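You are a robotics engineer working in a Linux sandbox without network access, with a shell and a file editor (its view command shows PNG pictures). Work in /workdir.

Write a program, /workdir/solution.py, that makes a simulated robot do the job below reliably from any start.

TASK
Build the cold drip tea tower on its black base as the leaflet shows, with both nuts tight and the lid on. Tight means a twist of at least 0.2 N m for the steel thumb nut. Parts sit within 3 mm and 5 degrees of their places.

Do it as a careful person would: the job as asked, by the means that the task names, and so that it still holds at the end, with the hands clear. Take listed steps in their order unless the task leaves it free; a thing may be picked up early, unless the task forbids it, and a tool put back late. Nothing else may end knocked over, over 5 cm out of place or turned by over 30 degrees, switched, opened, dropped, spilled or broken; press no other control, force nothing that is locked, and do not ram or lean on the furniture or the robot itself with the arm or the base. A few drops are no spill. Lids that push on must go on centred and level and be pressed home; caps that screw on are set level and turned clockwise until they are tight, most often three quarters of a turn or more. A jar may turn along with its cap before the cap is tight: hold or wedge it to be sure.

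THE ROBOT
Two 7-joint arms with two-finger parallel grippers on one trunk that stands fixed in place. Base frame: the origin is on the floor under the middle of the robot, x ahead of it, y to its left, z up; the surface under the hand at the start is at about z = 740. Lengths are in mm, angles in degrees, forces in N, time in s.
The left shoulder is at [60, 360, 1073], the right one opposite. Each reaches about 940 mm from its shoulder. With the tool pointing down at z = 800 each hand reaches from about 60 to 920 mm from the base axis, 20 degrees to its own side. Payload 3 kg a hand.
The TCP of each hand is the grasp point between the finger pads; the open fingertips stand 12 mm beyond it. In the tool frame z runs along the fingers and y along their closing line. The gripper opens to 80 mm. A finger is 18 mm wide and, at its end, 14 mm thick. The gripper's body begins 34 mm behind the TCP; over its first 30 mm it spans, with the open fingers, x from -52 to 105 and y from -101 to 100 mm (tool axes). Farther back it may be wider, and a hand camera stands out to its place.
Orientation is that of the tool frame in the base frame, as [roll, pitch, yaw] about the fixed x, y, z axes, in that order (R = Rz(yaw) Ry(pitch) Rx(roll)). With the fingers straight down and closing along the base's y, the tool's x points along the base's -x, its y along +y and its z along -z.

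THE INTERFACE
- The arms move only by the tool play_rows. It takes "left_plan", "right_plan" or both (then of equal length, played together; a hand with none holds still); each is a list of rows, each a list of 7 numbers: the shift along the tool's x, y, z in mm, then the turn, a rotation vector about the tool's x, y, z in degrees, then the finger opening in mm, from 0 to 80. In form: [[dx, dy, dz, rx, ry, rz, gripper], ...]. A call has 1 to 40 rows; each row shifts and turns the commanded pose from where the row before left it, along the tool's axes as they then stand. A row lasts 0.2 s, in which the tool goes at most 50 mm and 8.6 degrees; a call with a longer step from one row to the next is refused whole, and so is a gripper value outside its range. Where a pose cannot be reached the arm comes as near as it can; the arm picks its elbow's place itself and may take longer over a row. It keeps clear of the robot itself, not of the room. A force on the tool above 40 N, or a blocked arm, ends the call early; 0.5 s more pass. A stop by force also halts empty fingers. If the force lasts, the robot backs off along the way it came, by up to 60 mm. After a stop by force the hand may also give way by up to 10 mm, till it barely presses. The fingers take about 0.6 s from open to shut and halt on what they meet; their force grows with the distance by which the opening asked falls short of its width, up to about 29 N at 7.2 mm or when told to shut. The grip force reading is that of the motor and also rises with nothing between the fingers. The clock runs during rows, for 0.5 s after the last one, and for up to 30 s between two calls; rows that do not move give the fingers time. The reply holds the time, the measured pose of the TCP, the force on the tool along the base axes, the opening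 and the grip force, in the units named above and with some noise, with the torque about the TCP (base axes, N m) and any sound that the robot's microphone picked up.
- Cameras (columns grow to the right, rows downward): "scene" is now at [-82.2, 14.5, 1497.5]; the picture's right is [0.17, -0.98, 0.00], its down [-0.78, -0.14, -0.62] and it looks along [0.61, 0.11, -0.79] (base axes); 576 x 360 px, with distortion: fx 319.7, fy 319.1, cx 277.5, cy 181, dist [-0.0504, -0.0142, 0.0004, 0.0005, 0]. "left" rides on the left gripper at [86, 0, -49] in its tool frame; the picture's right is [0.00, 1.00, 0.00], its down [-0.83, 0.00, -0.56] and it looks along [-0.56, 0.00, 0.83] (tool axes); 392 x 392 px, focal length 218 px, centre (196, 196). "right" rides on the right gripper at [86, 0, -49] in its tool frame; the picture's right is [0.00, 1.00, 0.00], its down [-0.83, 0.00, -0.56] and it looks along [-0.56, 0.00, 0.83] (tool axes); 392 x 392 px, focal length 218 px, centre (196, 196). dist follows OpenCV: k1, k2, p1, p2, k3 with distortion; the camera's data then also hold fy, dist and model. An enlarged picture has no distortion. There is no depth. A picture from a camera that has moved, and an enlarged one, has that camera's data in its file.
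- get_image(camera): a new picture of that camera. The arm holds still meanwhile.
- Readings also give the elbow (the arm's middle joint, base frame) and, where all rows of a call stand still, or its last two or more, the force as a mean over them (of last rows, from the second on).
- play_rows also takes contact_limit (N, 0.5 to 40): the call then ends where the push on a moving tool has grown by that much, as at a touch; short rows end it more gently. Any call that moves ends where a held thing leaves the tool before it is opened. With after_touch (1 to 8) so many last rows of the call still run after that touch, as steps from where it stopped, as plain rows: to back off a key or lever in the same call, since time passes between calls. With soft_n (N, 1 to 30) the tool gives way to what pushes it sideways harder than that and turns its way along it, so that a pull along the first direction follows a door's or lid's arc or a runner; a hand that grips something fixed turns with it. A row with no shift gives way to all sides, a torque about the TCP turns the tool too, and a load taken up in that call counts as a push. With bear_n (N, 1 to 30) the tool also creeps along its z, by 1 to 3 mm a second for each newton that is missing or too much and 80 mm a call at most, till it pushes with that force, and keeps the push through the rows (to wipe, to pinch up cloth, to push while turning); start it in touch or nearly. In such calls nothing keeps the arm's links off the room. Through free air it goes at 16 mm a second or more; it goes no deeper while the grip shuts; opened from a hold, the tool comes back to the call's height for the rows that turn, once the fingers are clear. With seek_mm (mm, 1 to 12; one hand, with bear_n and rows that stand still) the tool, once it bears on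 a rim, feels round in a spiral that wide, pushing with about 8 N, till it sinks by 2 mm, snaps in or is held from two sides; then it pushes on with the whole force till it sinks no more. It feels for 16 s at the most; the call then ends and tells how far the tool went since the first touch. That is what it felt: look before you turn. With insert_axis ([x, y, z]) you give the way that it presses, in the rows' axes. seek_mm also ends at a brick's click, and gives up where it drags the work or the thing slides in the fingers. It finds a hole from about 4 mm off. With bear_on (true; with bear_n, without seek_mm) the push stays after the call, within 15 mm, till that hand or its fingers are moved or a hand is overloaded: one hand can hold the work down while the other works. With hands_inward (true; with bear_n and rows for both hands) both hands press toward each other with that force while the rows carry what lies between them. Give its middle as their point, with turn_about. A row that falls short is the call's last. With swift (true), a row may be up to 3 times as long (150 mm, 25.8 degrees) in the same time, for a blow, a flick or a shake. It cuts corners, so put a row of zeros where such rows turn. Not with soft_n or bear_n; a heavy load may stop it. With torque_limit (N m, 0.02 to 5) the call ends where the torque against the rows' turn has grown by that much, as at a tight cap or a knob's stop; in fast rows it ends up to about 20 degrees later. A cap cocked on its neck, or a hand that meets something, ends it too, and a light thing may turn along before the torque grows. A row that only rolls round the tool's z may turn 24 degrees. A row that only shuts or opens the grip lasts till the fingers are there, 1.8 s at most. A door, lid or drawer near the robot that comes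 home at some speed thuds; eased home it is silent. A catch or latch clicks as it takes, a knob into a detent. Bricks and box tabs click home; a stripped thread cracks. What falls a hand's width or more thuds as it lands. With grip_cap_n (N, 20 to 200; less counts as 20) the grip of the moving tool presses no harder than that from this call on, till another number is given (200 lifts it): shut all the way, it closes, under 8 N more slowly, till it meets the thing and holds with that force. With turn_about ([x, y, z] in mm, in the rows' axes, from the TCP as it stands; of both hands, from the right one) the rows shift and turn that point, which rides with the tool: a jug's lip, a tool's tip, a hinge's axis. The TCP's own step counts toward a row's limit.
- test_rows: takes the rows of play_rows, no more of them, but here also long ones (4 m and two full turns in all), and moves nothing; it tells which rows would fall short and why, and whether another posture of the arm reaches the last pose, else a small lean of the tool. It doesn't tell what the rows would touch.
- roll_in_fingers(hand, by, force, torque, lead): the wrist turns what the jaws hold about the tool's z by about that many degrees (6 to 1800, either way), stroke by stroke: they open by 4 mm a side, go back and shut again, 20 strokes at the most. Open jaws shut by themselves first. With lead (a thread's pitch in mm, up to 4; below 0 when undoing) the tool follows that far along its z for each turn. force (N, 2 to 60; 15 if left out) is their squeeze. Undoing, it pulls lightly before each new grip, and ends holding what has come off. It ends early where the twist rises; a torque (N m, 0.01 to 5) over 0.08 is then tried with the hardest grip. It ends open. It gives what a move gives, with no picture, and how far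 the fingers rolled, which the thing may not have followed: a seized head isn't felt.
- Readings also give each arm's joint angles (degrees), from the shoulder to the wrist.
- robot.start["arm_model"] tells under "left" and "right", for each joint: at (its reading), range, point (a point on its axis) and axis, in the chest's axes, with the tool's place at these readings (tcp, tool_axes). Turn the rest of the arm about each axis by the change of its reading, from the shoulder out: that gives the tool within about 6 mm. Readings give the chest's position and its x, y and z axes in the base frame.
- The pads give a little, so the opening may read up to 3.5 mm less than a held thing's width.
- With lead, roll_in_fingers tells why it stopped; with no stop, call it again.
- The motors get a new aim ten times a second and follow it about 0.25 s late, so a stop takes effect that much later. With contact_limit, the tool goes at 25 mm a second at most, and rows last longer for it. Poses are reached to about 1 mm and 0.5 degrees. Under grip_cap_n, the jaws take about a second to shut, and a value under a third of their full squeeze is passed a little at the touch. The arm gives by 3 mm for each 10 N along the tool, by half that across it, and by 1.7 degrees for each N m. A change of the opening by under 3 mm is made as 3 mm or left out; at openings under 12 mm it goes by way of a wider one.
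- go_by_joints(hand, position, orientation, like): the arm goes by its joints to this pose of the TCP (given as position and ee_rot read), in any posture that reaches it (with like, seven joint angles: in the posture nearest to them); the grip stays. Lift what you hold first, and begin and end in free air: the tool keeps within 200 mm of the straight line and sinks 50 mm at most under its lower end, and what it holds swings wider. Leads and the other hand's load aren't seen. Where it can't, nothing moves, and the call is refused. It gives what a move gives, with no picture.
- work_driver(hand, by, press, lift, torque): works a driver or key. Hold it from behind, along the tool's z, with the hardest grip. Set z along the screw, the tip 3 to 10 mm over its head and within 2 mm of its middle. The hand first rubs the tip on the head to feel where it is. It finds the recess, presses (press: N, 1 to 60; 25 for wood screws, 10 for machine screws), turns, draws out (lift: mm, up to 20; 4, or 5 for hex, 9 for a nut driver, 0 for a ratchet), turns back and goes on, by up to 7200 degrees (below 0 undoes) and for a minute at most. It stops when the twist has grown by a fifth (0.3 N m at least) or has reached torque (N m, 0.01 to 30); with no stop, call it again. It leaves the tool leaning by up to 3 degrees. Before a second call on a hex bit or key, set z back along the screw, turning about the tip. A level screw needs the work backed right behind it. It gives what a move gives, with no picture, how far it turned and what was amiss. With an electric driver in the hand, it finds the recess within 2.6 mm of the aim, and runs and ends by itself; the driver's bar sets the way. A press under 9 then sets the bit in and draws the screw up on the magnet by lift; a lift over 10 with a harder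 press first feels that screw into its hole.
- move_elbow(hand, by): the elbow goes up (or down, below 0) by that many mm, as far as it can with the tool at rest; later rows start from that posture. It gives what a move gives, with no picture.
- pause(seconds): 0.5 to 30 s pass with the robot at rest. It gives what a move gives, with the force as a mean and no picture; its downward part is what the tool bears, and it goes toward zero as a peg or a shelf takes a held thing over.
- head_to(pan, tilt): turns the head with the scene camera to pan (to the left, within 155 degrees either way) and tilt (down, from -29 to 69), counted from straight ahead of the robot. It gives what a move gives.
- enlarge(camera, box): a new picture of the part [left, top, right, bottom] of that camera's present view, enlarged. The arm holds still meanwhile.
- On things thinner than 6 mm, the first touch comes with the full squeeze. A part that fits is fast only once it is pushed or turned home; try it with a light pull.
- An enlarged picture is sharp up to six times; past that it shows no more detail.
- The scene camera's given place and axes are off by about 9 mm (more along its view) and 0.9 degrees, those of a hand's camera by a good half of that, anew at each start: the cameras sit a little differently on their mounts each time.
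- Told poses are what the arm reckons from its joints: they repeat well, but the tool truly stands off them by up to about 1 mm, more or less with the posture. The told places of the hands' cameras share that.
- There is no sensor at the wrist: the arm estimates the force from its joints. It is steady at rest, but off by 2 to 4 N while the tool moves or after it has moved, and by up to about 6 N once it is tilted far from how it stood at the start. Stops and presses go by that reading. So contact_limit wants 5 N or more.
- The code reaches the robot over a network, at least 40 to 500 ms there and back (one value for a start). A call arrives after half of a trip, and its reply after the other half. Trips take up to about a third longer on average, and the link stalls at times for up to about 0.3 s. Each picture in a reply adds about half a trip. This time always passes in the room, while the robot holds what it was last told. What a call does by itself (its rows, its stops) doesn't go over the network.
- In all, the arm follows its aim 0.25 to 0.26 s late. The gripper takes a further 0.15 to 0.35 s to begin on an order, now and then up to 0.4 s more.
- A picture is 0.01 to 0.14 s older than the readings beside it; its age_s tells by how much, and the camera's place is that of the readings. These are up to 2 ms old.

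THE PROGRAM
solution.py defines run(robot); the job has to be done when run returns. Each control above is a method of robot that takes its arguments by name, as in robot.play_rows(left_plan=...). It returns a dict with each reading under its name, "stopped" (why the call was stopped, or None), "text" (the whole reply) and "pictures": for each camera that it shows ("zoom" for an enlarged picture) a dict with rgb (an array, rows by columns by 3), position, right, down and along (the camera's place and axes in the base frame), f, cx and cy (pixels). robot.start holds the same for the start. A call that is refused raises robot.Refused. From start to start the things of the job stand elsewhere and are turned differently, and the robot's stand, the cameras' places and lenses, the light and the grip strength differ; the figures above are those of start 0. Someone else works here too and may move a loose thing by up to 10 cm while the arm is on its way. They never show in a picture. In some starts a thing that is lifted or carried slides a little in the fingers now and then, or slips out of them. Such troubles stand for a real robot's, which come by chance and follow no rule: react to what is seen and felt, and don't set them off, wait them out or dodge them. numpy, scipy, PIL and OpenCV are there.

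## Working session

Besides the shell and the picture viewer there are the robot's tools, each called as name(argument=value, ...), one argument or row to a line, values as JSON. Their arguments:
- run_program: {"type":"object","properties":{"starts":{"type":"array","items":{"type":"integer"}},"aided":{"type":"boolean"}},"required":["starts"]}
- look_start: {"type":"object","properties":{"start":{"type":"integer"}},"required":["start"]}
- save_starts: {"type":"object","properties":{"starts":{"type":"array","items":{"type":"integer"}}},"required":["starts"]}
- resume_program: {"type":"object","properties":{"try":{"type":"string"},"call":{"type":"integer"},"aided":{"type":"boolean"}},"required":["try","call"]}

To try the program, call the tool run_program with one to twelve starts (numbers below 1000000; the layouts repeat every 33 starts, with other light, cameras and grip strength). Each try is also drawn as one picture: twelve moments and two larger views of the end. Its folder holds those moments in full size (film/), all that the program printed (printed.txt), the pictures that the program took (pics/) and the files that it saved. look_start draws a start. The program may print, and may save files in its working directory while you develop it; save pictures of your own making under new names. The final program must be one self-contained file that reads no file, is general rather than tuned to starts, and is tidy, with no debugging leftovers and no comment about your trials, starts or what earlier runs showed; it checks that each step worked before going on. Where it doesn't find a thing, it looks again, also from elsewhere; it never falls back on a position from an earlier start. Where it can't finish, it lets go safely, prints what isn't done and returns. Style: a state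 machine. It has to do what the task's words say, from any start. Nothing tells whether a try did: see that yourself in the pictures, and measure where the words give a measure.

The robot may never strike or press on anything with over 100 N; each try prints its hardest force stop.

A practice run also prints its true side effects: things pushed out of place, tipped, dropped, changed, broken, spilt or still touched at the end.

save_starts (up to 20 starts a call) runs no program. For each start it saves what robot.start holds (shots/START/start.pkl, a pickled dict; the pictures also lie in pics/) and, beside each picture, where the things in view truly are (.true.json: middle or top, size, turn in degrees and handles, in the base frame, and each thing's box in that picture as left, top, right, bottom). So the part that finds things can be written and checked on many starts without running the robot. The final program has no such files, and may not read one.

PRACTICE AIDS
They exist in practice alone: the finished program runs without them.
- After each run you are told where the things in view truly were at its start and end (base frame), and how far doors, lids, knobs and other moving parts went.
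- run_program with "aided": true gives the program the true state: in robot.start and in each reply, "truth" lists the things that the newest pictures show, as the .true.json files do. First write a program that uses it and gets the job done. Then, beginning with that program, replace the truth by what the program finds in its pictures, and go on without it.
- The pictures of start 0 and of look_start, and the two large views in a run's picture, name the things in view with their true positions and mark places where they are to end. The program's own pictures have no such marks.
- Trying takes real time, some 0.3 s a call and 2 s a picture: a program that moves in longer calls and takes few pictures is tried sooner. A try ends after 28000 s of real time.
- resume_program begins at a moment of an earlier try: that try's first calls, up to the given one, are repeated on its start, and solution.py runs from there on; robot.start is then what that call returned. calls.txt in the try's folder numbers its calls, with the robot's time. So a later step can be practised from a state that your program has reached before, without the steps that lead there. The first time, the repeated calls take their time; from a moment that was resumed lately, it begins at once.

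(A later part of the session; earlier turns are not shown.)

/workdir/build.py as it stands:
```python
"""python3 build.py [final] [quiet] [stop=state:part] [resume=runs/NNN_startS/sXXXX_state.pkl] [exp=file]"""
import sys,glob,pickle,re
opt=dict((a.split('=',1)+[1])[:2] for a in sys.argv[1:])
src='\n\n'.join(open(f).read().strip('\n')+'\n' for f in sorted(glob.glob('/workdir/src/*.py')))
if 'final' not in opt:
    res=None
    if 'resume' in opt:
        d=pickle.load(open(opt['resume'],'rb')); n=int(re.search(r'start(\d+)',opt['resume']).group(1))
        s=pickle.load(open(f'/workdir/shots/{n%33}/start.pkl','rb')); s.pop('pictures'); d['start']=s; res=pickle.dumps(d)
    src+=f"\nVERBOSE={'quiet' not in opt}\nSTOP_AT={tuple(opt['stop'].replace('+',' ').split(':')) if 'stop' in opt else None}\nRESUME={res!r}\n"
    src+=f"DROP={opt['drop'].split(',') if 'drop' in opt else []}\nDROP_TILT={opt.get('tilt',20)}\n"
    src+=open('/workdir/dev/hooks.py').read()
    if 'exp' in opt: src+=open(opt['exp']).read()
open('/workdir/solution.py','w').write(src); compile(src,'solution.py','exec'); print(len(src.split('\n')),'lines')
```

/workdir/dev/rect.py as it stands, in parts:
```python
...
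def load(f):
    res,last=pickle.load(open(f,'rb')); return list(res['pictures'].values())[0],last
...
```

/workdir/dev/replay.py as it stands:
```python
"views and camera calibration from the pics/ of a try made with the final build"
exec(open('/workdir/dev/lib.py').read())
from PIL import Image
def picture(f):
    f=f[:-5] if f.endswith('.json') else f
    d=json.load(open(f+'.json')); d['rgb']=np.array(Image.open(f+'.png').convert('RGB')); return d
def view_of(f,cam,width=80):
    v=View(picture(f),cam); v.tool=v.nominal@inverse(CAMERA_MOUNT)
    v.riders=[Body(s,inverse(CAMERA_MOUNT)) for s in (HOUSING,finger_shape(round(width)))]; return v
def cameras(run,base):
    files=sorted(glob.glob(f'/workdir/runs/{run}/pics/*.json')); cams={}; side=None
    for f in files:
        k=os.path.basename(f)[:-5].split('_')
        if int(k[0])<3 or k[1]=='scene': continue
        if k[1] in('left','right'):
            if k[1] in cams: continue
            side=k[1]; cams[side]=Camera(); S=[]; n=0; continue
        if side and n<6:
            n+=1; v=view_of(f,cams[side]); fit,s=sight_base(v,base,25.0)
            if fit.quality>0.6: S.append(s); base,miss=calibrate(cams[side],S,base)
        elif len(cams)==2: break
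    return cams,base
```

```bash
cd /workdir && grep -v -e go_by_joints -e ' rows' -e ' route' runs/047_start138/log.txt | cut -c1-200 | head -150
```

```text
[   0.0 c0] STATE choose flask cpu 1 pics 0
[   0.0 c0] STATE scout flask cpu 2 pics 0
[ 179.1 c19]   accept inspect flask True q [0.57 0.56 0.5  0.3 ] col 0.39 [956.29 -43.38 739.84] yaw 0.00 lean 0.00 moved [-0.36  0.15  0.22] 
[ 179.1 c19]   stroke left excess 91 0
[ 179.1 c19]   stroke left excess 91 0
[ 179.1 c19]   stroke left excess 91 0
[ 179.1 c19]   stroke left excess 91 0
[ 179.1 c19]   stroke right excess 91 way 90 push 133 merit 74 start [ 894.8 -189.3  761. ] tilt 30
[ 179.1 c19]   stroke right excess 91 0
[ 179.1 c19]   stroke right excess 91 0
[ 179.1 c19]   stroke right excess 91 0
[ 179.1 c19]   choose dark shelf left RELAY w 58 tilt 18 gap 11 ease 52 [629.76  89.91 756.04] part lean 0
[ 179.1 c19] STATE choose flask cpu 14 pics 2
[ 179.1 c19]   stroke left excess 91 0
[ 179.1 c19]   stroke left excess 91 0
[ 179.1 c19]   stroke left excess 91 0
[ 179.1 c19]   stroke left excess 91 0
[ 179.1 c19]   stroke right excess 91 way 90 push 133 merit 74 start [ 894.8 -189.3  761. ] tilt 30
[ 179.1 c19]   stroke right excess 91 0
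[ 179.1 c19]   stroke right excess 91 0
[ 179.1 c19]   stroke right excess 91 0
[ 179.1 c19]   choose dark shelf left RELAY w 58 tilt 18 gap 11 ease 52 [629.76  89.91 756.04] part lean 0
[ 179.1 c19] STATE approach flask cpu 23 pics 2
[ 217.6 c30]   accept confirm green glass True q [0.45] col 0.97 [883.45  88.3  739.84] yaw -0.00 lean 0.00 moved [-1.06 -2.12 -0.14] 
[ 217.6 c30] STATE grasp flask cpu 24 pics 4
[ 230.8 c33]   lower free 
[ 232.5 c35]   steer err [-0.15 -0.37  0.37] [ 0.11 -0.07 -0.08]
[ 236.1 c36]   lower free 
[ 236.1 c37]   steer err [-0.18 -0.18  1.05] [ 0.11 -0.07 -0.09]
[ 239.2 c39] STATE lift flask cpu 25 pics 6
[ 243.4 c40] STATE set_down flask cpu 25 pics 6
[ 243.4 c41]   held dark shelf q 0.94 foot [-5.13 -0.09 15.61] moved [-0.1  -0.09  0.48] turn [0.26 0.22 0.2 ] 
[ 243.4 c41]   stroke left excess 91 0
[ 243.4 c41]   stroke left excess 91 0
[ 243.4 c41]   stroke left excess 91 0
[ 243.4 c41]   stroke left excess 91 0
[ 243.4 c41]   stroke right excess 91 way 90 push 133 merit 74 start [ 894.8 -189.3  761. ] tilt 30
[ 243.4 c41]   stroke right excess 91 0
[ 243.4 c41]   stroke right excess 91 0
[ 243.4 c41]   stroke right excess 91 0
[ 257.7 c45]   held dark shelf q 0.93 foot [-5.03  0.01 15.5 ] moved [ 0.11  0.1  -0.11] turn [ 0.02  0.08 -0.09] 
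[ 257.7 c45]   accept confirm first nut True q [0.8] col 0.26 [490.97 -15.84 739.82] yaw -10.11 lean 0.00 moved [-1.98  2.54 -0.01] 
[ 265.6 c47]   lower free 
[ 270.7 c50] STATE choose flask cpu 33 pics 8
[ 270.7 c50]   stroke left excess 91 0
[ 270.7 c50]   stroke left excess 91 0
[ 270.7 c50]   stroke left excess 91 0
[ 270.7 c50]   stroke left excess 91 0
[ 270.7 c50]   stroke right excess 91 way 90 push 133 merit 74 start [ 894.8 -189.3  761. ] tilt 30
[ 270.7 c50]   stroke right excess 91 0
[ 270.7 c50]   stroke right excess 91 0
[ 270.7 c50]   stroke right excess 91 0
[ 270.7 c50]   choose dark shelf right direct w 58 tilt 30 gap 6 ease 41 [ 694.95 -212.5   757.39] part lean 0
[ 270.7 c50] STATE approach flask cpu 41 pics 8
[ 299.3 c63]   accept confirm blue glass True q [0.42] col 0.90 [272.04 -16.1  739.9 ] yaw 0.00 lean 0.00 moved [-9.68  4.52  0.81] 
[ 299.3 c63]   accept confirm lid True q [0.51] col 0.61 [412.46 -17.41 739.21] yaw -0.00 lean 0.00 moved [-7.48  5.11 -0.07] 
[ 299.3 c63] STATE grasp flask cpu 42 pics 10
[ 305.3 c65]   lower free 
[ 308.0 c68]   steer err [ 0.06 -0.28 -0.36] [-0.09  0.02  0.15]
[ 311.8 c69]   lower free 
[ 313.3 c71]   steer err [ 0.16 -0.18 -0.36] [-0.09  0.02  0.15]
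[ 316.3 c73] STATE lift flask cpu 42 pics 12
[ 318.7 c74] STATE rake flask cpu 42 pics 12
[ 318.7 c74]   stroke right excess 91 way 90 push 133 merit 74 start [ 894.97 -189.14  761.79] tilt 30
[ 324.5 c77]   accept confirm flask True q [0.45] col 0.82 [956.98 -41.78 739.59] yaw 0.00 lean 0.00 moved [ 0.7   1.61 -0.25] 
[ 324.5 c77]   stroke right excess 91 way 90 push 133 merit 74 start [ 894.97 -189.14  761.79] tilt 30
[ 336.0 c79]   lower free 
[ 353.6 c83] STATE rake flask cpu 45 pics 13
[ 353.6 c83]   stroke right excess 47 way 100 push 146 merit 59 start [ 871.59 -138.84  761.79] tilt 30
[ 356.8 c85]   accept confirm flask True q [0.5] col 0.87 [898.06  18.82 739.7 ] yaw 0.00 lean 0.00 moved [-1.07  1.88 -0.14] 
[ 356.8 c85]   stroke right excess 47 way 100 push 146 merit 59 start [ 871.59 -138.84  761.79] tilt 30
[ 368.4 c87]   lower free 
[ 387.6 c91] STATE rake flask cpu 49 pics 14
[ 387.6 c91]   stroke right excess 0 0
[ 387.6 c91] STATE set_down flask cpu 49 pics 14
[ 408.6 c99]   lower TOUCH 
[ 413.7 c102] STATE choose flask cpu 50 pics 16
[ 413.7 c102]   choose flask left RELAY w 56 tilt 15 gap 31 ease 28 [821.49  68.94 785.84] part lean 0
[ 413.7 c102] STATE approach flask cpu 56 pics 16
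[ 438.4 c113]   accept confirm flask True q [0.79] col 0.36 [819.37  65.03 740.44] yaw -0.00 lean 0.01 moved [-2.12 -3.91  0.6 ] 
[ 438.4 c114]   accept confirm green glass True q [0.97] col 0.76 [882.23  90.04 739.8 ] yaw -0.00 lean 0.00 moved [-2.28 -0.39 -0.19] 
[ 438.4 c114]   accept confirm second nut True q [0.7] col 0.00 [618.11 -35.61 739.73] yaw -10.06 lean 0.00 moved [-2.83 -0.86 -0.02] 
[ 438.4 c114] STATE grasp flask cpu 57 pics 18
[ 444.3 c116]   lower free 
[ 444.3 c117]   accept confirm flask True q [0.76] col 0.58 [819.75  64.94 740.55] yaw -0.00 lean 0.02 moved [ 0.38 -0.09  0.11] 
[ 444.3 c117]   steer err [0.25 0.34 0.05] [-0.23  0.15 -0.05]
[ 448.3 c118]   lower free 
[ 448.3 c119]   accept confirm flask True q [0.82] col 0.68 [819.7   64.85 740.59] yaw -0.00 lean 0.02 moved [-0.05 -0.09  0.05] 
[ 448.3 c119]   steer err [ 0.   -0.35 -0.11] [-0.23  0.15 -0.05]
[ 451.2 c121] STATE lift flask cpu 57 pics 20
[ 453.6 c122] STATE set_down flask cpu 57 pics 20
[ 453.6 c123]   held flask q 0.79 foot [-12.41   0.09  45.13] moved [-0.25  0.09  0.65] turn [-0.16 -0.39 -0.1 ] 
[ 462.7 c127]   held flask q 0.77 foot [-12.48   0.27  45.02] moved [-0.08  0.18 -0.11] turn [-0.1  -0.12 -0.06] 
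[ 471.3 c129]   lower TOUCH 
[ 476.4 c132] STATE choose flask cpu 61 pics 22
[ 476.4 c132]   choose flask left direct w 56 tilt 0 gap 45 ease 40 [ 315. -175.  788.] part lean 0
[ 476.4 c132] STATE approach flask cpu 62 pics 22
[ 479.5 c135]   accept confirm flask True q [0.82] col 0.49 [ 315.41 -175.38  740.43] yaw 126.00 lean 0.02 moved [ 0.41 -0.38  0.43] 
[ 479.5 c136]   accept confirm blue glass True q [0.75] col 0.92 [280.86 -16.83 739.01] yaw 0.00 lean 0.00 moved [-0.86  3.79 -0.09] 
[ 479.5 c136]   accept confirm lid True q [0.68] col 0.84 [420.81 -20.44 739.55] yaw -0.00 lean 0.00 moved [0.86 2.07 0.26] 
[ 479.5 c136] STATE grasp flask cpu 62 pics 24
[ 485.3 c138]   lower free 
[ 485.3 c139]   accept confirm flask True q [0.8] col 0.67 [ 315.38 -175.56  740.67] yaw 126.00 lean 0.04 moved [-0.03 -0.18  0.24] 
[ 485.3 c139]   steer err [-0.12  0.24  0.87] [-0.06  0.08  0.1 ]
[ 489.3 c140]   lower free 
[ 489.3 c141]   accept confirm flask True q [0.81] col 0.73 [ 315.12 -175.66  740.63] yaw 126.00 lean 0.05 moved [-0.26 -0.11 -0.03] 
[ 489.3 c141]   steer err [-0.08 -0.56 -0.17] [-0.06  0.08  0.1 ]
[ 492.2 c143] STATE lift flask cpu 63 pics 26
[ 494.6 c144] STATE carry flask cpu 63 pics 26
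[ 499.0 c147]   held flask q 0.70 foot [ 0.03 -0.14 48.6 ] moved [-0.38 -0.14  0.43] turn [ 0.14 -0.29 -0.  ] 
[ 499.0 c147]   accept confirm base True q [0.82] col 0.86 [446.51 106.31 740.  ] yaw 14.24 lean 0.00 moved [ 0.39 -0.09  0.  ] 
[ 499.0 c147] STATE align flask cpu 63 pics 27
[ 512.5 c150]   lower free foot 36.3 (entry 31.5 seat 24.0) off [1.28 0.18] lean 0.2 yaw 41.6
[ 512.5 c151]   held flask q 0.74 foot [ 0.41 -0.11 48.27] moved [ 0.38  0.02 -0.33] turn [-0.11 -0.16 -0.  ] 
[ 512.5 c151]   adjust base True [446.27 106.74 740.  ] yaw 14.05 lean 0.00 moved [-0.25  0.43 -0.  ] 
[ 517.6 c155]   steer err [-0.3   0.15 -0.34] [-0.17  0.1  -0.  ]
[ 517.6 c155] STATE insert flask cpu 63 pics 28
[ 521.0 c156]   lower free foot 26.4 (entry 31.5 seat 24.0) off [ 0.38 -0.15] lean 0.2 yaw 41.7
[ 521.0 c156] STATE settle flask cpu 63 pics 28
[ 524.4 c159]   steer err [0.5  0.15 0.46] [-0.17  0.1  -0.1 ]
[ 526.1 c160]   lower TOUCH foot 24.9 (entry 31.5 seat 24.0) off [-0.66 -0.12] lean 0.1 yaw 41.7
[ 526.1 c160] STATE release flask cpu 63 pics 28
[ 533.8 c163] STATE check flask cpu 63 pics 28
[ 533.8 c164]   accept confirm base True q [0.83] col 0.83 [446.33 106.03 740.  ] yaw 13.71 lean 0.00 moved [ 0.06 -0.72  0.  ] 
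[ 533.8 c165]   accept find_in_tower flask True q [0.8] col 0.00 [445.63 106.15 764.68] yaw 14.05 lean 0.02 moved [-0.63 -0.59  0.68] 
[ 533.8 c165]   in tower flask off place [-0.69  0.13  0.68] lean 0.0
[ 533.8 c165] STATE choose dark shelf cpu 64 pics 30
[ 533.8 c165]   choose dark shelf right direct w 12 tilt 0 gap 40 ease 38 [ 536.43 -229.8   754.5 ] part lean 0
[ 533.8 c165] STATE approach dark shelf cpu 64 pics 30
[ 551.5 c175]   accept confirm dark shelf True q [0.93] col 0.87 [ 525.52 -209.23  740.04] yaw -149.90 lean 0.00 moved [0.52 0.77 0.04] 
[ 551.5 c176] STATE grasp dark shelf cpu 64 pics 32
[ 557.2 c178]   lower free 
[ 557.2 c179]   accept confirm dark shelf True q [0.97] col 0.81 [ 525.88 -209.26  740.04] yaw -149.93 lean 0.01 moved [ 0.36 -0.02 -0.  ] 
[ 557.2 c179]   steer err [-0.16 -0.14  0.94] [-0.13 -0.18  0.17]
[ 561.2 c180]   lower free 
[ 561.2 c181]   accept confirm dark shelf True q [0.88] col 0.69 [ 525.82 -208.97  739.83] yaw -149.82 lean 0.01 moved [-0.06  0.28 -0.21] 
[ 561.2 c181]   steer err [-0.08  0.26 -0.87] [-0.13 -0.18  0.28]
[ 564.4 c183] STATE lift dark shelf cpu 65 pics 34
[ 566.8 c184] STATE carry dark shelf cpu 65 pics 34
[ 571.3 c187]   held dark shelf q 0.91 foot [-0.24 24.04 15.52] moved [-0.27  1.17  0.07] turn [ 0.4  -0.12 -0.08] 
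[ 571.3 c187]   accept confirm base True q [0.77] col 0.60 [445.91 106.36 740.  ] yaw 14.10 lean 0.00 moved [-0.42  0.33  0.  ] 
[ 571.3 c187] STATE align dark shelf cpu 65 pics 35
[ 578.2 c189]   lower free foot 204.2 (entry 196.0 seat 104.0) off [-0.14  0.11] lean 0.3 yaw -0.1
[ 578.2 c190]   held dark shelf q 0.90 foot [-0.21 24.06 15.45] moved [ 0.04  0.02 -0.08] turn [ 0.28  0.1  -0.1 ] 
[ 580.0 c191]   steer err [-0.24 -0.06 -0.02] [0.22 0.28 0.02]
[ 580.0 c191] STATE insert dark shelf cpu 65 pics 36
[ 588.5 c192]   lower free foot 106.1 (entry 196.0 seat 104.0) off [0.59 0.54] lean 0.4 yaw -0.0
[ 588.5 c192] STATE settle dark shelf cpu 65 pics 36
[ 591.9 c195]   steer err [ 0.1   0.44 -0.16] [ 0.24 -0.22  0.02]
[ 594.3 c196]   lower TOUCH foot 103.9 (entry 196.0 seat 104.0) off [-0.35 -0.26] lean 0.2 yaw -0.0
```

```bash
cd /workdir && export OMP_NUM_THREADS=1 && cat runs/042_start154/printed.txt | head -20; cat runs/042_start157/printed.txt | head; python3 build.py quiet
```

```text
lift, flask: the part has left the fingers
choose, green glass: neither hand can get at the part
survey, green glass: the green glass is not seen
choose, green glass: neither hand can get at the part
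survey, green glass: the green glass is not seen
choose, green glass: neither hand can get at the part
survey, green glass: the green glass is not seen
choose, green glass: neither hand can get at the part
survey, green glass: the green glass is not seen
choose, green glass: neither hand can get at the part
survey, green glass: the green glass is not seen
Not done; these are not in the tower: green glass, sieve, pale shelf, first nut, second nut, blue glass, lid.
set_down, pale shelf: there is no free spot for the part
set_down, pale shelf: there is no free spot for the part
set_down, pale shelf: there is no free spot for the part
set_down, pale shelf: there is no free spot for the part
set_down, pale shelf: there is no free spot for the part
set_down, pale shelf: there is no free spot for the part
set_down, pale shelf: there is no free spot for the part
set_down, pale shelf: there is no free spot for the part
set_down, pale shelf: there is no free spot for the part
set_down, pale shelf: there is no free spot for the part
2675 lines
```

run_program(
  starts=[154,157],
)

```text
start 154: the program ran to its end; ended at 1255 s after 461 calls; force stops 0; side effects: none; picture: runs/048_start154/film.png
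truly, at the start (base frame, mm): tea tower base middle [496.0, 72.0, 852.0], turned -1.0 degrees; amber tea flask middle [803.0, 218.0, 773.0], turned -138.0 degrees; green leaf glass middle [889.0, 48.0, 778.0], turned -13.0 degrees; blue water glass middle [319.0, 203.0, 786.0], turned -175.0 degrees; dark lower shelf middle [686.0, 139.0, 747.0], turned -103.0 degrees; pale upper shelf middle [802.0, -17.0, 747.0], turned 98.0 degrees; leaf sieve middle [547.0, -66.0, 769.0], turned -136.0 degrees; wooden tower lid middle [563.0, 212.0, 756.0], turned 100.0 degrees; steel thumb nut middle [673.0, 11.0, 748.0], turned 167.0 degrees; steel thumb nut middle [299.0, 69.0, 748.0], turned -97.0 degrees; tea tower leaflet middle [707.0, 395.0, 873.0], turned -1.0 degrees
truly, at the end (base frame, mm): tea tower base middle [496.0, 72.0, 852.0], turned -1.0 degrees; green leaf glass middle [496.0, 72.0, 874.0], turned 65.0 degrees; blue water glass middle [496.0, 73.0, 974.0], turned 15.0 degrees; dark lower shelf middle [496.0, 71.0, 851.0], turned 179.0 degrees; pale upper shelf middle [496.0, 72.0, 943.0], turned 179.0 degrees; wooden tower lid middle [495.0, 72.0, 1028.0], turned -46.0 degrees; steel thumb nut middle [432.0, 72.0, 958.0], turned 4.0 degrees
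The tower is built.
calls 461 pics 113 t 1255 cpu 79

start 157: the program ran to its end; ended at 1158 s after 492 calls; force stops 0; side effects: none; picture: runs/048_start157/film.png
truly, at the start (base frame, mm): tea tower base middle [612.0, 127.0, 852.0], turned 4.0 degrees; amber tea flask middle [772.0, 167.0, 773.0], turned 37.0 degrees; green leaf glass middle [898.0, 244.0, 778.0], turned 0.0 degrees; blue water glass middle [401.0, 217.0, 786.0], turned -64.0 degrees; dark lower shelf middle [527.0, -87.0, 747.0], turned 6.0 degrees; pale upper shelf middle [857.0, -18.0, 747.0], turned 97.0 degrees; leaf sieve middle [367.0, 20.0, 769.0], turned 175.0 degrees; wooden tower lid middle [739.0, -35.0, 756.0], turned 157.0 degrees; steel thumb nut middle [593.0, 265.0, 748.0], turned 40.0 degrees; steel thumb nut middle [512.0, 239.0, 748.0], turned 146.0 degrees; tea tower leaflet middle [744.0, 443.0, 873.0], turned -8.0 degrees
truly, at the end (base frame, mm): tea tower base middle [611.0, 127.0, 852.0], turned 4.0 degrees; amber tea flask middle [612.0, 127.0, 797.0], turned 120.0 degrees; green leaf glass middle [612.0, 128.0, 874.0], turned 34.0 degrees; blue water glass middle [611.0, 127.0, 974.0], turned 150.0 degrees; dark lower shelf middle [612.0, 128.0, 851.0], turned 4.0 degrees; pale upper shelf middle [612.0, 127.0, 943.0], turned -175.0 degrees; leaf sieve middle [611.0, 128.0, 892.0], turned 150.0 degrees; wooden tower lid middle [610.0, 128.0, 1028.0], turned -168.0 degrees; steel thumb nut middle [675.0, 132.0, 958.0], turned -19.0 degrees; steel thumb nut middle [548.0, 122.0, 958.0], turned -1.0 degrees
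The tower is built.
calls 490 pics 113 t 1158 cpu 91
```

```bash
cd /workdir && for n in 154 157; do echo == $n; grep -e PRINT -e 'in tower' -e RELAY -e 'FEEL' -e 'torque' runs/048_start$n/log.txt | cut -c1-190; done; cat dev/t42.py; python3 dev/t42.py 048_start154 048_start157
```

```text
== 154
[ 187.9 c100]   in tower flask off place [-0.69  0.37  0.22] lean 0.0
[ 187.9 c100]   choose dark shelf left RELAY w 58 tilt 18 gap 31 ease 51 [693.29 168.59 756.14] part lean 0
[ 319.0 c156]   in tower dark shelf off place [ 0.36 -0.21 -0.56] lean 0.0
[ 319.0 c156]   choose green glass left RELAY w 52 tilt 38 gap 36 ease 12 [890.31  47.79 810.16] part lean 0
[ 456.5 c219]   in tower green glass off place [ 0.1  -0.04  0.36] lean 0.0
[ 534.6 c260]   in tower sieve off place [-0.94  0.23  0.21] lean 0.0
[ 587.9 c291]   in tower pale shelf off place [ 0.62  0.41 -0.31] lean 0.0
[ 806.9 c318]     roll_in_fingers r [432.0, 73.2, 966.9] [-179.6, -0.2, -108.4] F [-1.4, 0.8, 0.2] M [-0.03, -0.2, -0.23] w 39.4 j [26, 12, 25, 121, -7, 49, -17] the twist at the wrist rose 
[ 812.3 c324]   in tower first nut off place [-0.01 -0.39  0.46] lean 0.0
[ 812.3 c324]   choose second nut left RELAY w 25 tilt 22 gap 28 ease 39 [673.57  11.19 756.54] part lean 0
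[1104.3 c385]     roll_in_fingers r [559.7, 70.7, 966.5] [179.5, -0.6, -122.2] F [-1.2, 1.3, -0.5] M [-0.17, -0.15, -0.07] w 36.8 j [26, 26, 17, 99, -9, 57, -12] the twist at the wrist rose 
[1109.5 c391]   in tower second nut off place [-0.07 -0.07  0.51] lean 0.0
[1169.9 c420]   in tower blue glass off place [-0.4   0.64  0.53] lean 0.0
[1245.2 c456]   in tower lid off place [-0.27  0.25 -0.6 ] lean 0.0
[1255.2 c461] PRINT The tower is built.
== 157
[  88.5 c66]   choose flask left RELAY w 56 tilt 22 gap 26 ease 35 [771.62 165.82 785.61] part lean 0
[ 244.4 c129]   in tower flask off place [0.52 0.18 0.73] lean 0.0
[ 299.8 c161]   in tower dark shelf off place [ 0.29 -0.7   0.07] lean 0.0
[ 299.8 c161]   choose green glass left RELAY w 52 tilt 45 gap 38 ease 33 [898.77 242.94 809.36] part lean 0
[ 417.4 c229]   in tower green glass off place [ 0.5   0.82 -0.12] lean 0.0
[ 482.2 c269]   in tower sieve off place [-0.52  0.53  0.36] lean 0.0
[ 482.2 c269]   choose pale shelf right RELAY w 70 tilt 22 gap 11 ease 12 [860.58 -65.86 757.25] part lean 0
[ 583.1 c326]   FEEL_IN foot 195.3 (entry 224.0 seat 196.0) off [-1.39  0.34] lean 1.4 yaw -0.3 stopped in row 2 (left hand): it sank and bears again, or is held from two sides; the commande
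[ 593.4 c335]   in tower pale shelf off place [ 0.56 -0.49 -0.23] lean 0.0
[ 804.6 c368]     roll_in_fingers r [547.6, 122.7, 968.2] [-179.6, -1.3, -117.5] F [-2.1, -0.6, -1.4] M [0.09, -0.2, 0.03] w 36.8 j [30, 32, 18, 91, -12, 61, -11] the twist at the wrist rose
[ 809.2 c374]   in tower first nut off place [-0.1  -0.59  0.87] lean 0.0
[1013.1 c409]     roll_in_fingers l [675.1, 131.8, 967.2] [-179.5, 0.2, 1.7] F [-0.5, 0.3, -2.1] M [0.09, -0.11, -0.15] w 37.6 j [-7, 28, 32, 100, -18, 57, -147] the twist at the wrist rose 
[1018.1 c415]   in tower second nut off place [ 0.78 -0.37  0.44] lean 0.0
[1089.9 c452]   in tower blue glass off place [ 0.39 -0.31  0.55] lean 0.0
[1148.9 c485]   in tower lid off place [-1.37 -0.14 -0.2 ] lean 0.0
[1158.0 c490] PRINT The tower is built.
"for runs without hooks: the sieve's check picture, and the last picture of the whole tower"
exec(open('/workdir/dev/replay.py').read())
ims=[]
for r in sys.argv[1:]:
    P=pictures(r); n=int(r.split('start')[1]); base=shot(n)[1]['base'][:3,3]; pick=None
    for a,b in zip(P,P[1:]):
        tool=View(dict(b,rgb=np.zeros((4,4,3))),Camera()).told@inverse(CAMERA_MOUNT)
        if b['n']==a['n']+1 and a['kind']==b['kind']=='zoom' and length((tool[:3,3]-base)[:2])<8 and 990<tool[2,3]<1004 and 1050<b['f']<1290: pick=b
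    for d in (pick,P[-2]):
        im=np.array(Image.open(d['file']).convert('RGB')) if d else np.zeros((392,392,3),np.uint8)
        cv2.putText(im,f"{n} #{d and d['n']}",(5,24),0,.8,(255,255,0),2); ims.append(im)
sheet(ims,'/workdir/v/a.png',6,320)Traceback (most recent call last):
  File "/workdir/dev/t42.py", line 5, in <module>
    P=pictures(r); n=int(r.split('start')[1]); base=shot(n)[1]['base'][:3,3]; pick=None
      ^^^^^^^^
NameError: name 'pictures' is not defined. Did you mean: 'picture'?
```

View /workdir/runs/048_start154/film.png

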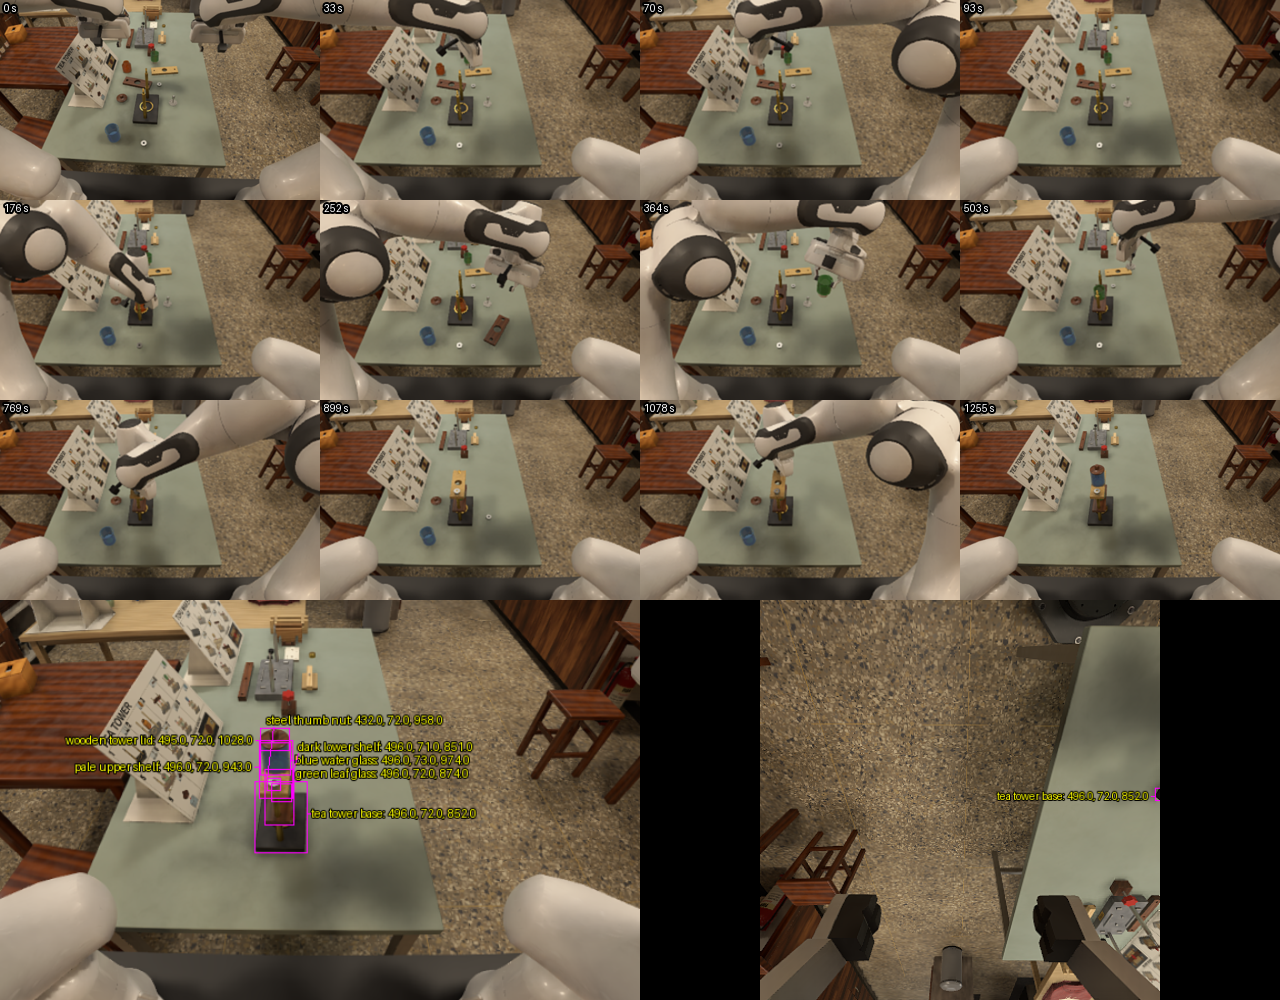

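```bash
cd /workdir && export OMP_NUM_THREADS=1 && cat dev/replay.py; grep -l "def pictures" dev/*; ls runs/048_start154 | grep -v -e '^o' -e '^d' -e '^s0'; ls runs/048_start154/pics | tail -5
```

```text
"views and camera calibration from the pics/ of a try made with the final build"
exec(open('/workdir/dev/lib.py').read())
from PIL import Image
def picture(f):
    f=f[:-5] if f.endswith('.json') else f
    d=json.load(open(f+'.json')); d['rgb']=np.array(Image.open(f+'.png').convert('RGB')); return d
def view_of(f,cam,width=80):
    v=View(picture(f),cam); v.tool=v.nominal@inverse(CAMERA_MOUNT)
    v.riders=[Body(s,inverse(CAMERA_MOUNT)) for s in (HOUSING,finger_shape(round(width)))]; return v
def cameras(run,base):
    files=sorted(glob.glob(f'/workdir/runs/{run}/pics/*.json')); cams={}; side=None
    for f in files:
        k=os.path.basename(f)[:-5].split('_')
        if int(k[0])<3 or k[1]=='scene': continue
        if k[1] in('left','right'):
            if k[1] in cams: continue
            side=k[1]; cams[side]=Camera(); S=[]; n=0; continue
        if side and n<6:
            n+=1; v=view_of(f,cams[side]); fit,s=sight_base(v,base,25.0)
            if fit.quality>0.6: S.append(s); base,miss=calibrate(cams[side],S,base)
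        elif len(cams)==2: break
    return cams,base
calls.txt
film
film.png
log.txt
pics
printed.txt
solution.py
498_zoom.png
508_zoom.json
508_zoom.png
509_zoom.json
509_zoom.pnggrep: dev/attic: Is a directory
```

```bash
cd /workdir && export OMP_NUM_THREADS=1 && timeout 560 python3 dev/dry.py all "range(33)" 2>&1 | cut -c1-220
```

```text
0 26s c356 sw171 dark:l*58/18/L0 pale:r*58/18/L0 pale:r58/0/L0 blue:r*58/22/L0   | 
1 38s c396 sw186 dark:l*58/33/L0 green:l*52/45/L0 pale:l*58/33/L0 pale:r58/0/L0 first :l*25/15/L0 second:r*25/22/L0   | 
2 35s c366 sw180 flask:l*56/15/L0 green:l*52/38/L0 pale:r58/0/L0 second:l*25/30/L0   | 
3 30s c364 sw182 flask:r*56/30/L0 green:l*52/22/L0 pale:r58/0/L0 second:l*25/22/L0   | 
4 19s c371 sw204 dark:l*58/18/L0 green:l*52/30/L0 pale:l58/0/L0   | 
5 20s c347 sw175 flask:r*56/47/L0 pale:l*58/0/L0 pale:l58/0/L0   | 
6 28s c394 sw212 flask:r*56/45/L0 dark:l*58/18/L0 green:l*52/30/L0 pale:l58/0/L0   | 
7 28s c364 sw193 flask:l*56/15/L0 pale:l58/0/L0 blue:l*58/47/L0   | 
8 30s c357 sw175 sieve:r*14/45/L0 pale:l*58/18/L0 pale:l58/0/L0 first :l*25/30/L0   | 
9 19s c335 sw176 flask:l*56/22/L0 pale:r58/0/L0   | 
10 24s c337 sw166 flask:l*56/15/L0 pale:l58/0/L0 second:l*25/22/L0   | 
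11 22s c367 sw196 green:l*52/22/L0 pale:l58/0/L0 second:l*25/22/L0   | 
12 34s c367 sw182 dark:l*58/18/L0 green:r*52/15/L0 pale:l58/0/L0 lid:r*18/15/L0   | 
13 32s c391 sw208 flask:l*56/22/L0 dark:r*66/12/L0 green:r*52/38/L0 pale:r58/0/L0   | 
14 40s c401 sw200 dark:l*66/12/L0 green:l*52/30/L0 pale:l58/0/L0 first :r*25/22/L0 lid:r*18/38/L0   | 
15 30s c359 sw175 dark:r*58/18/L0 green:r*52/15/L0 pale:r58/0/L0 first :r*25/38/L0   | 
16 8s c285 sw141 pale:r58/0/L0   | 
17 16s c338 sw181 flask:r*56/22/L0 pale:r58/0/L0   | 
18 14s c325 sw166 pale:r*58/33/L0 pale:r58/0/L0   | 
19 9s c314 sw167 pale:r58/0/L0   | 
20 20s c336 sw167 dark:l*58/0/L0 green:r*52/38/L0 pale:l16/0/L0   | 
21 26s c367 sw200 flask:l*56/30/L0 green:l*52/15/L0 pale:l58/0/L0   | 
```

```bash
cd /workdir && export OMP_NUM_THREADS=1 && timeout 560 python3 dev/dry.py all "range(22,33)" 2>&1 | cut -c1-220; cat >> dev/replay.py <<'EOF'
def pictures(run):
    out=[]
    for f in sorted(glob.glob(f'/workdir/runs/{run}/pics/*.json'),key=lambda f:int(os.path.basename(f).split('_')[0])):
        if 'true' in f: continue
        k=os.path.basename(f)[:-5].split('_'); out.append(dict(json.load(open(f)),n=int(k[0]),kind=k[1],file=f[:-5]+'.png'))
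    return out
EOF
python3 dev/t42.py 048_start154 048_start157; python3 build.py final; awk 'length>110' solution.py | wc -l; python3 -m pyflakes solution.py 2>&1 | head; grep -n -i -e 'debug' -e 'start [0-9]' -e 'open(' -e 'trial' solution.py
```

```text
22 25s c357 sw168 dark:l*58/18/L0 green:l*52/38/L0 pale:r16/0/L0 first :l*25/22/L0   | 
23 20s c322 sw153 dark:l*58/33/L0 green:l*52/38/L0 pale:r58/0/L0   | 
24 29s c326 sw157 dark:r*65/0/L0 pale:r58/0/L0 lid:l*18/30/L0   | 
25 28s c366 sw184 flask:l*56/22/L0 green:l*52/45/L0 pale:r*70/22/L0 pale:r58/0/L0   | 
26 28s c398 sw217 flask:r*56/30/L0 green:l*52/22/L0 pale:l16/0/L0 second:l*25/22/L0   | 
27 25s c377 sw197 flask:r*56/15/L0 dark:l*58/18/L0 pale:l*58/18/L0 pale:l58/0/L0   | 
28 46s c373 sw174 flask:r*56/15/L0 green:l*52/22/L0 pale:l58/0/L0 second:l*25/22/L0 lid:r*18/22/L0   | 
29 25s c353 sw184 green:l*52/22/L0 pale:l16/0/L0 blue:r*58/15/L0   | 
30 15s c338 sw180 green:r*52/45/L0 pale:r58/0/L0   | 
31 22s c365 sw193 green:l*52/38/L0 pale:l58/0/L0 second:l*25/38/L0   | 
32 20s c343 sw181 flask:l*56/22/L0 pale:l16/0/L0   | 
2489 lines
0
python3.13: No module named pyflakes
```

View /workdir/v/a.png

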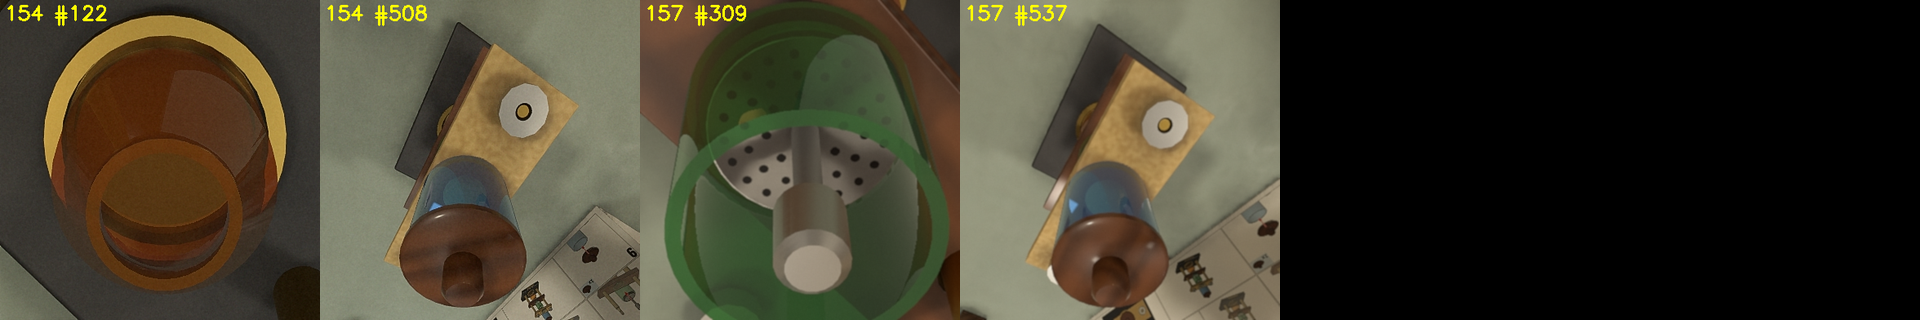

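```bash
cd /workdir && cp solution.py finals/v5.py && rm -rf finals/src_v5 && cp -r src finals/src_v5
```

```text
(no output)
```

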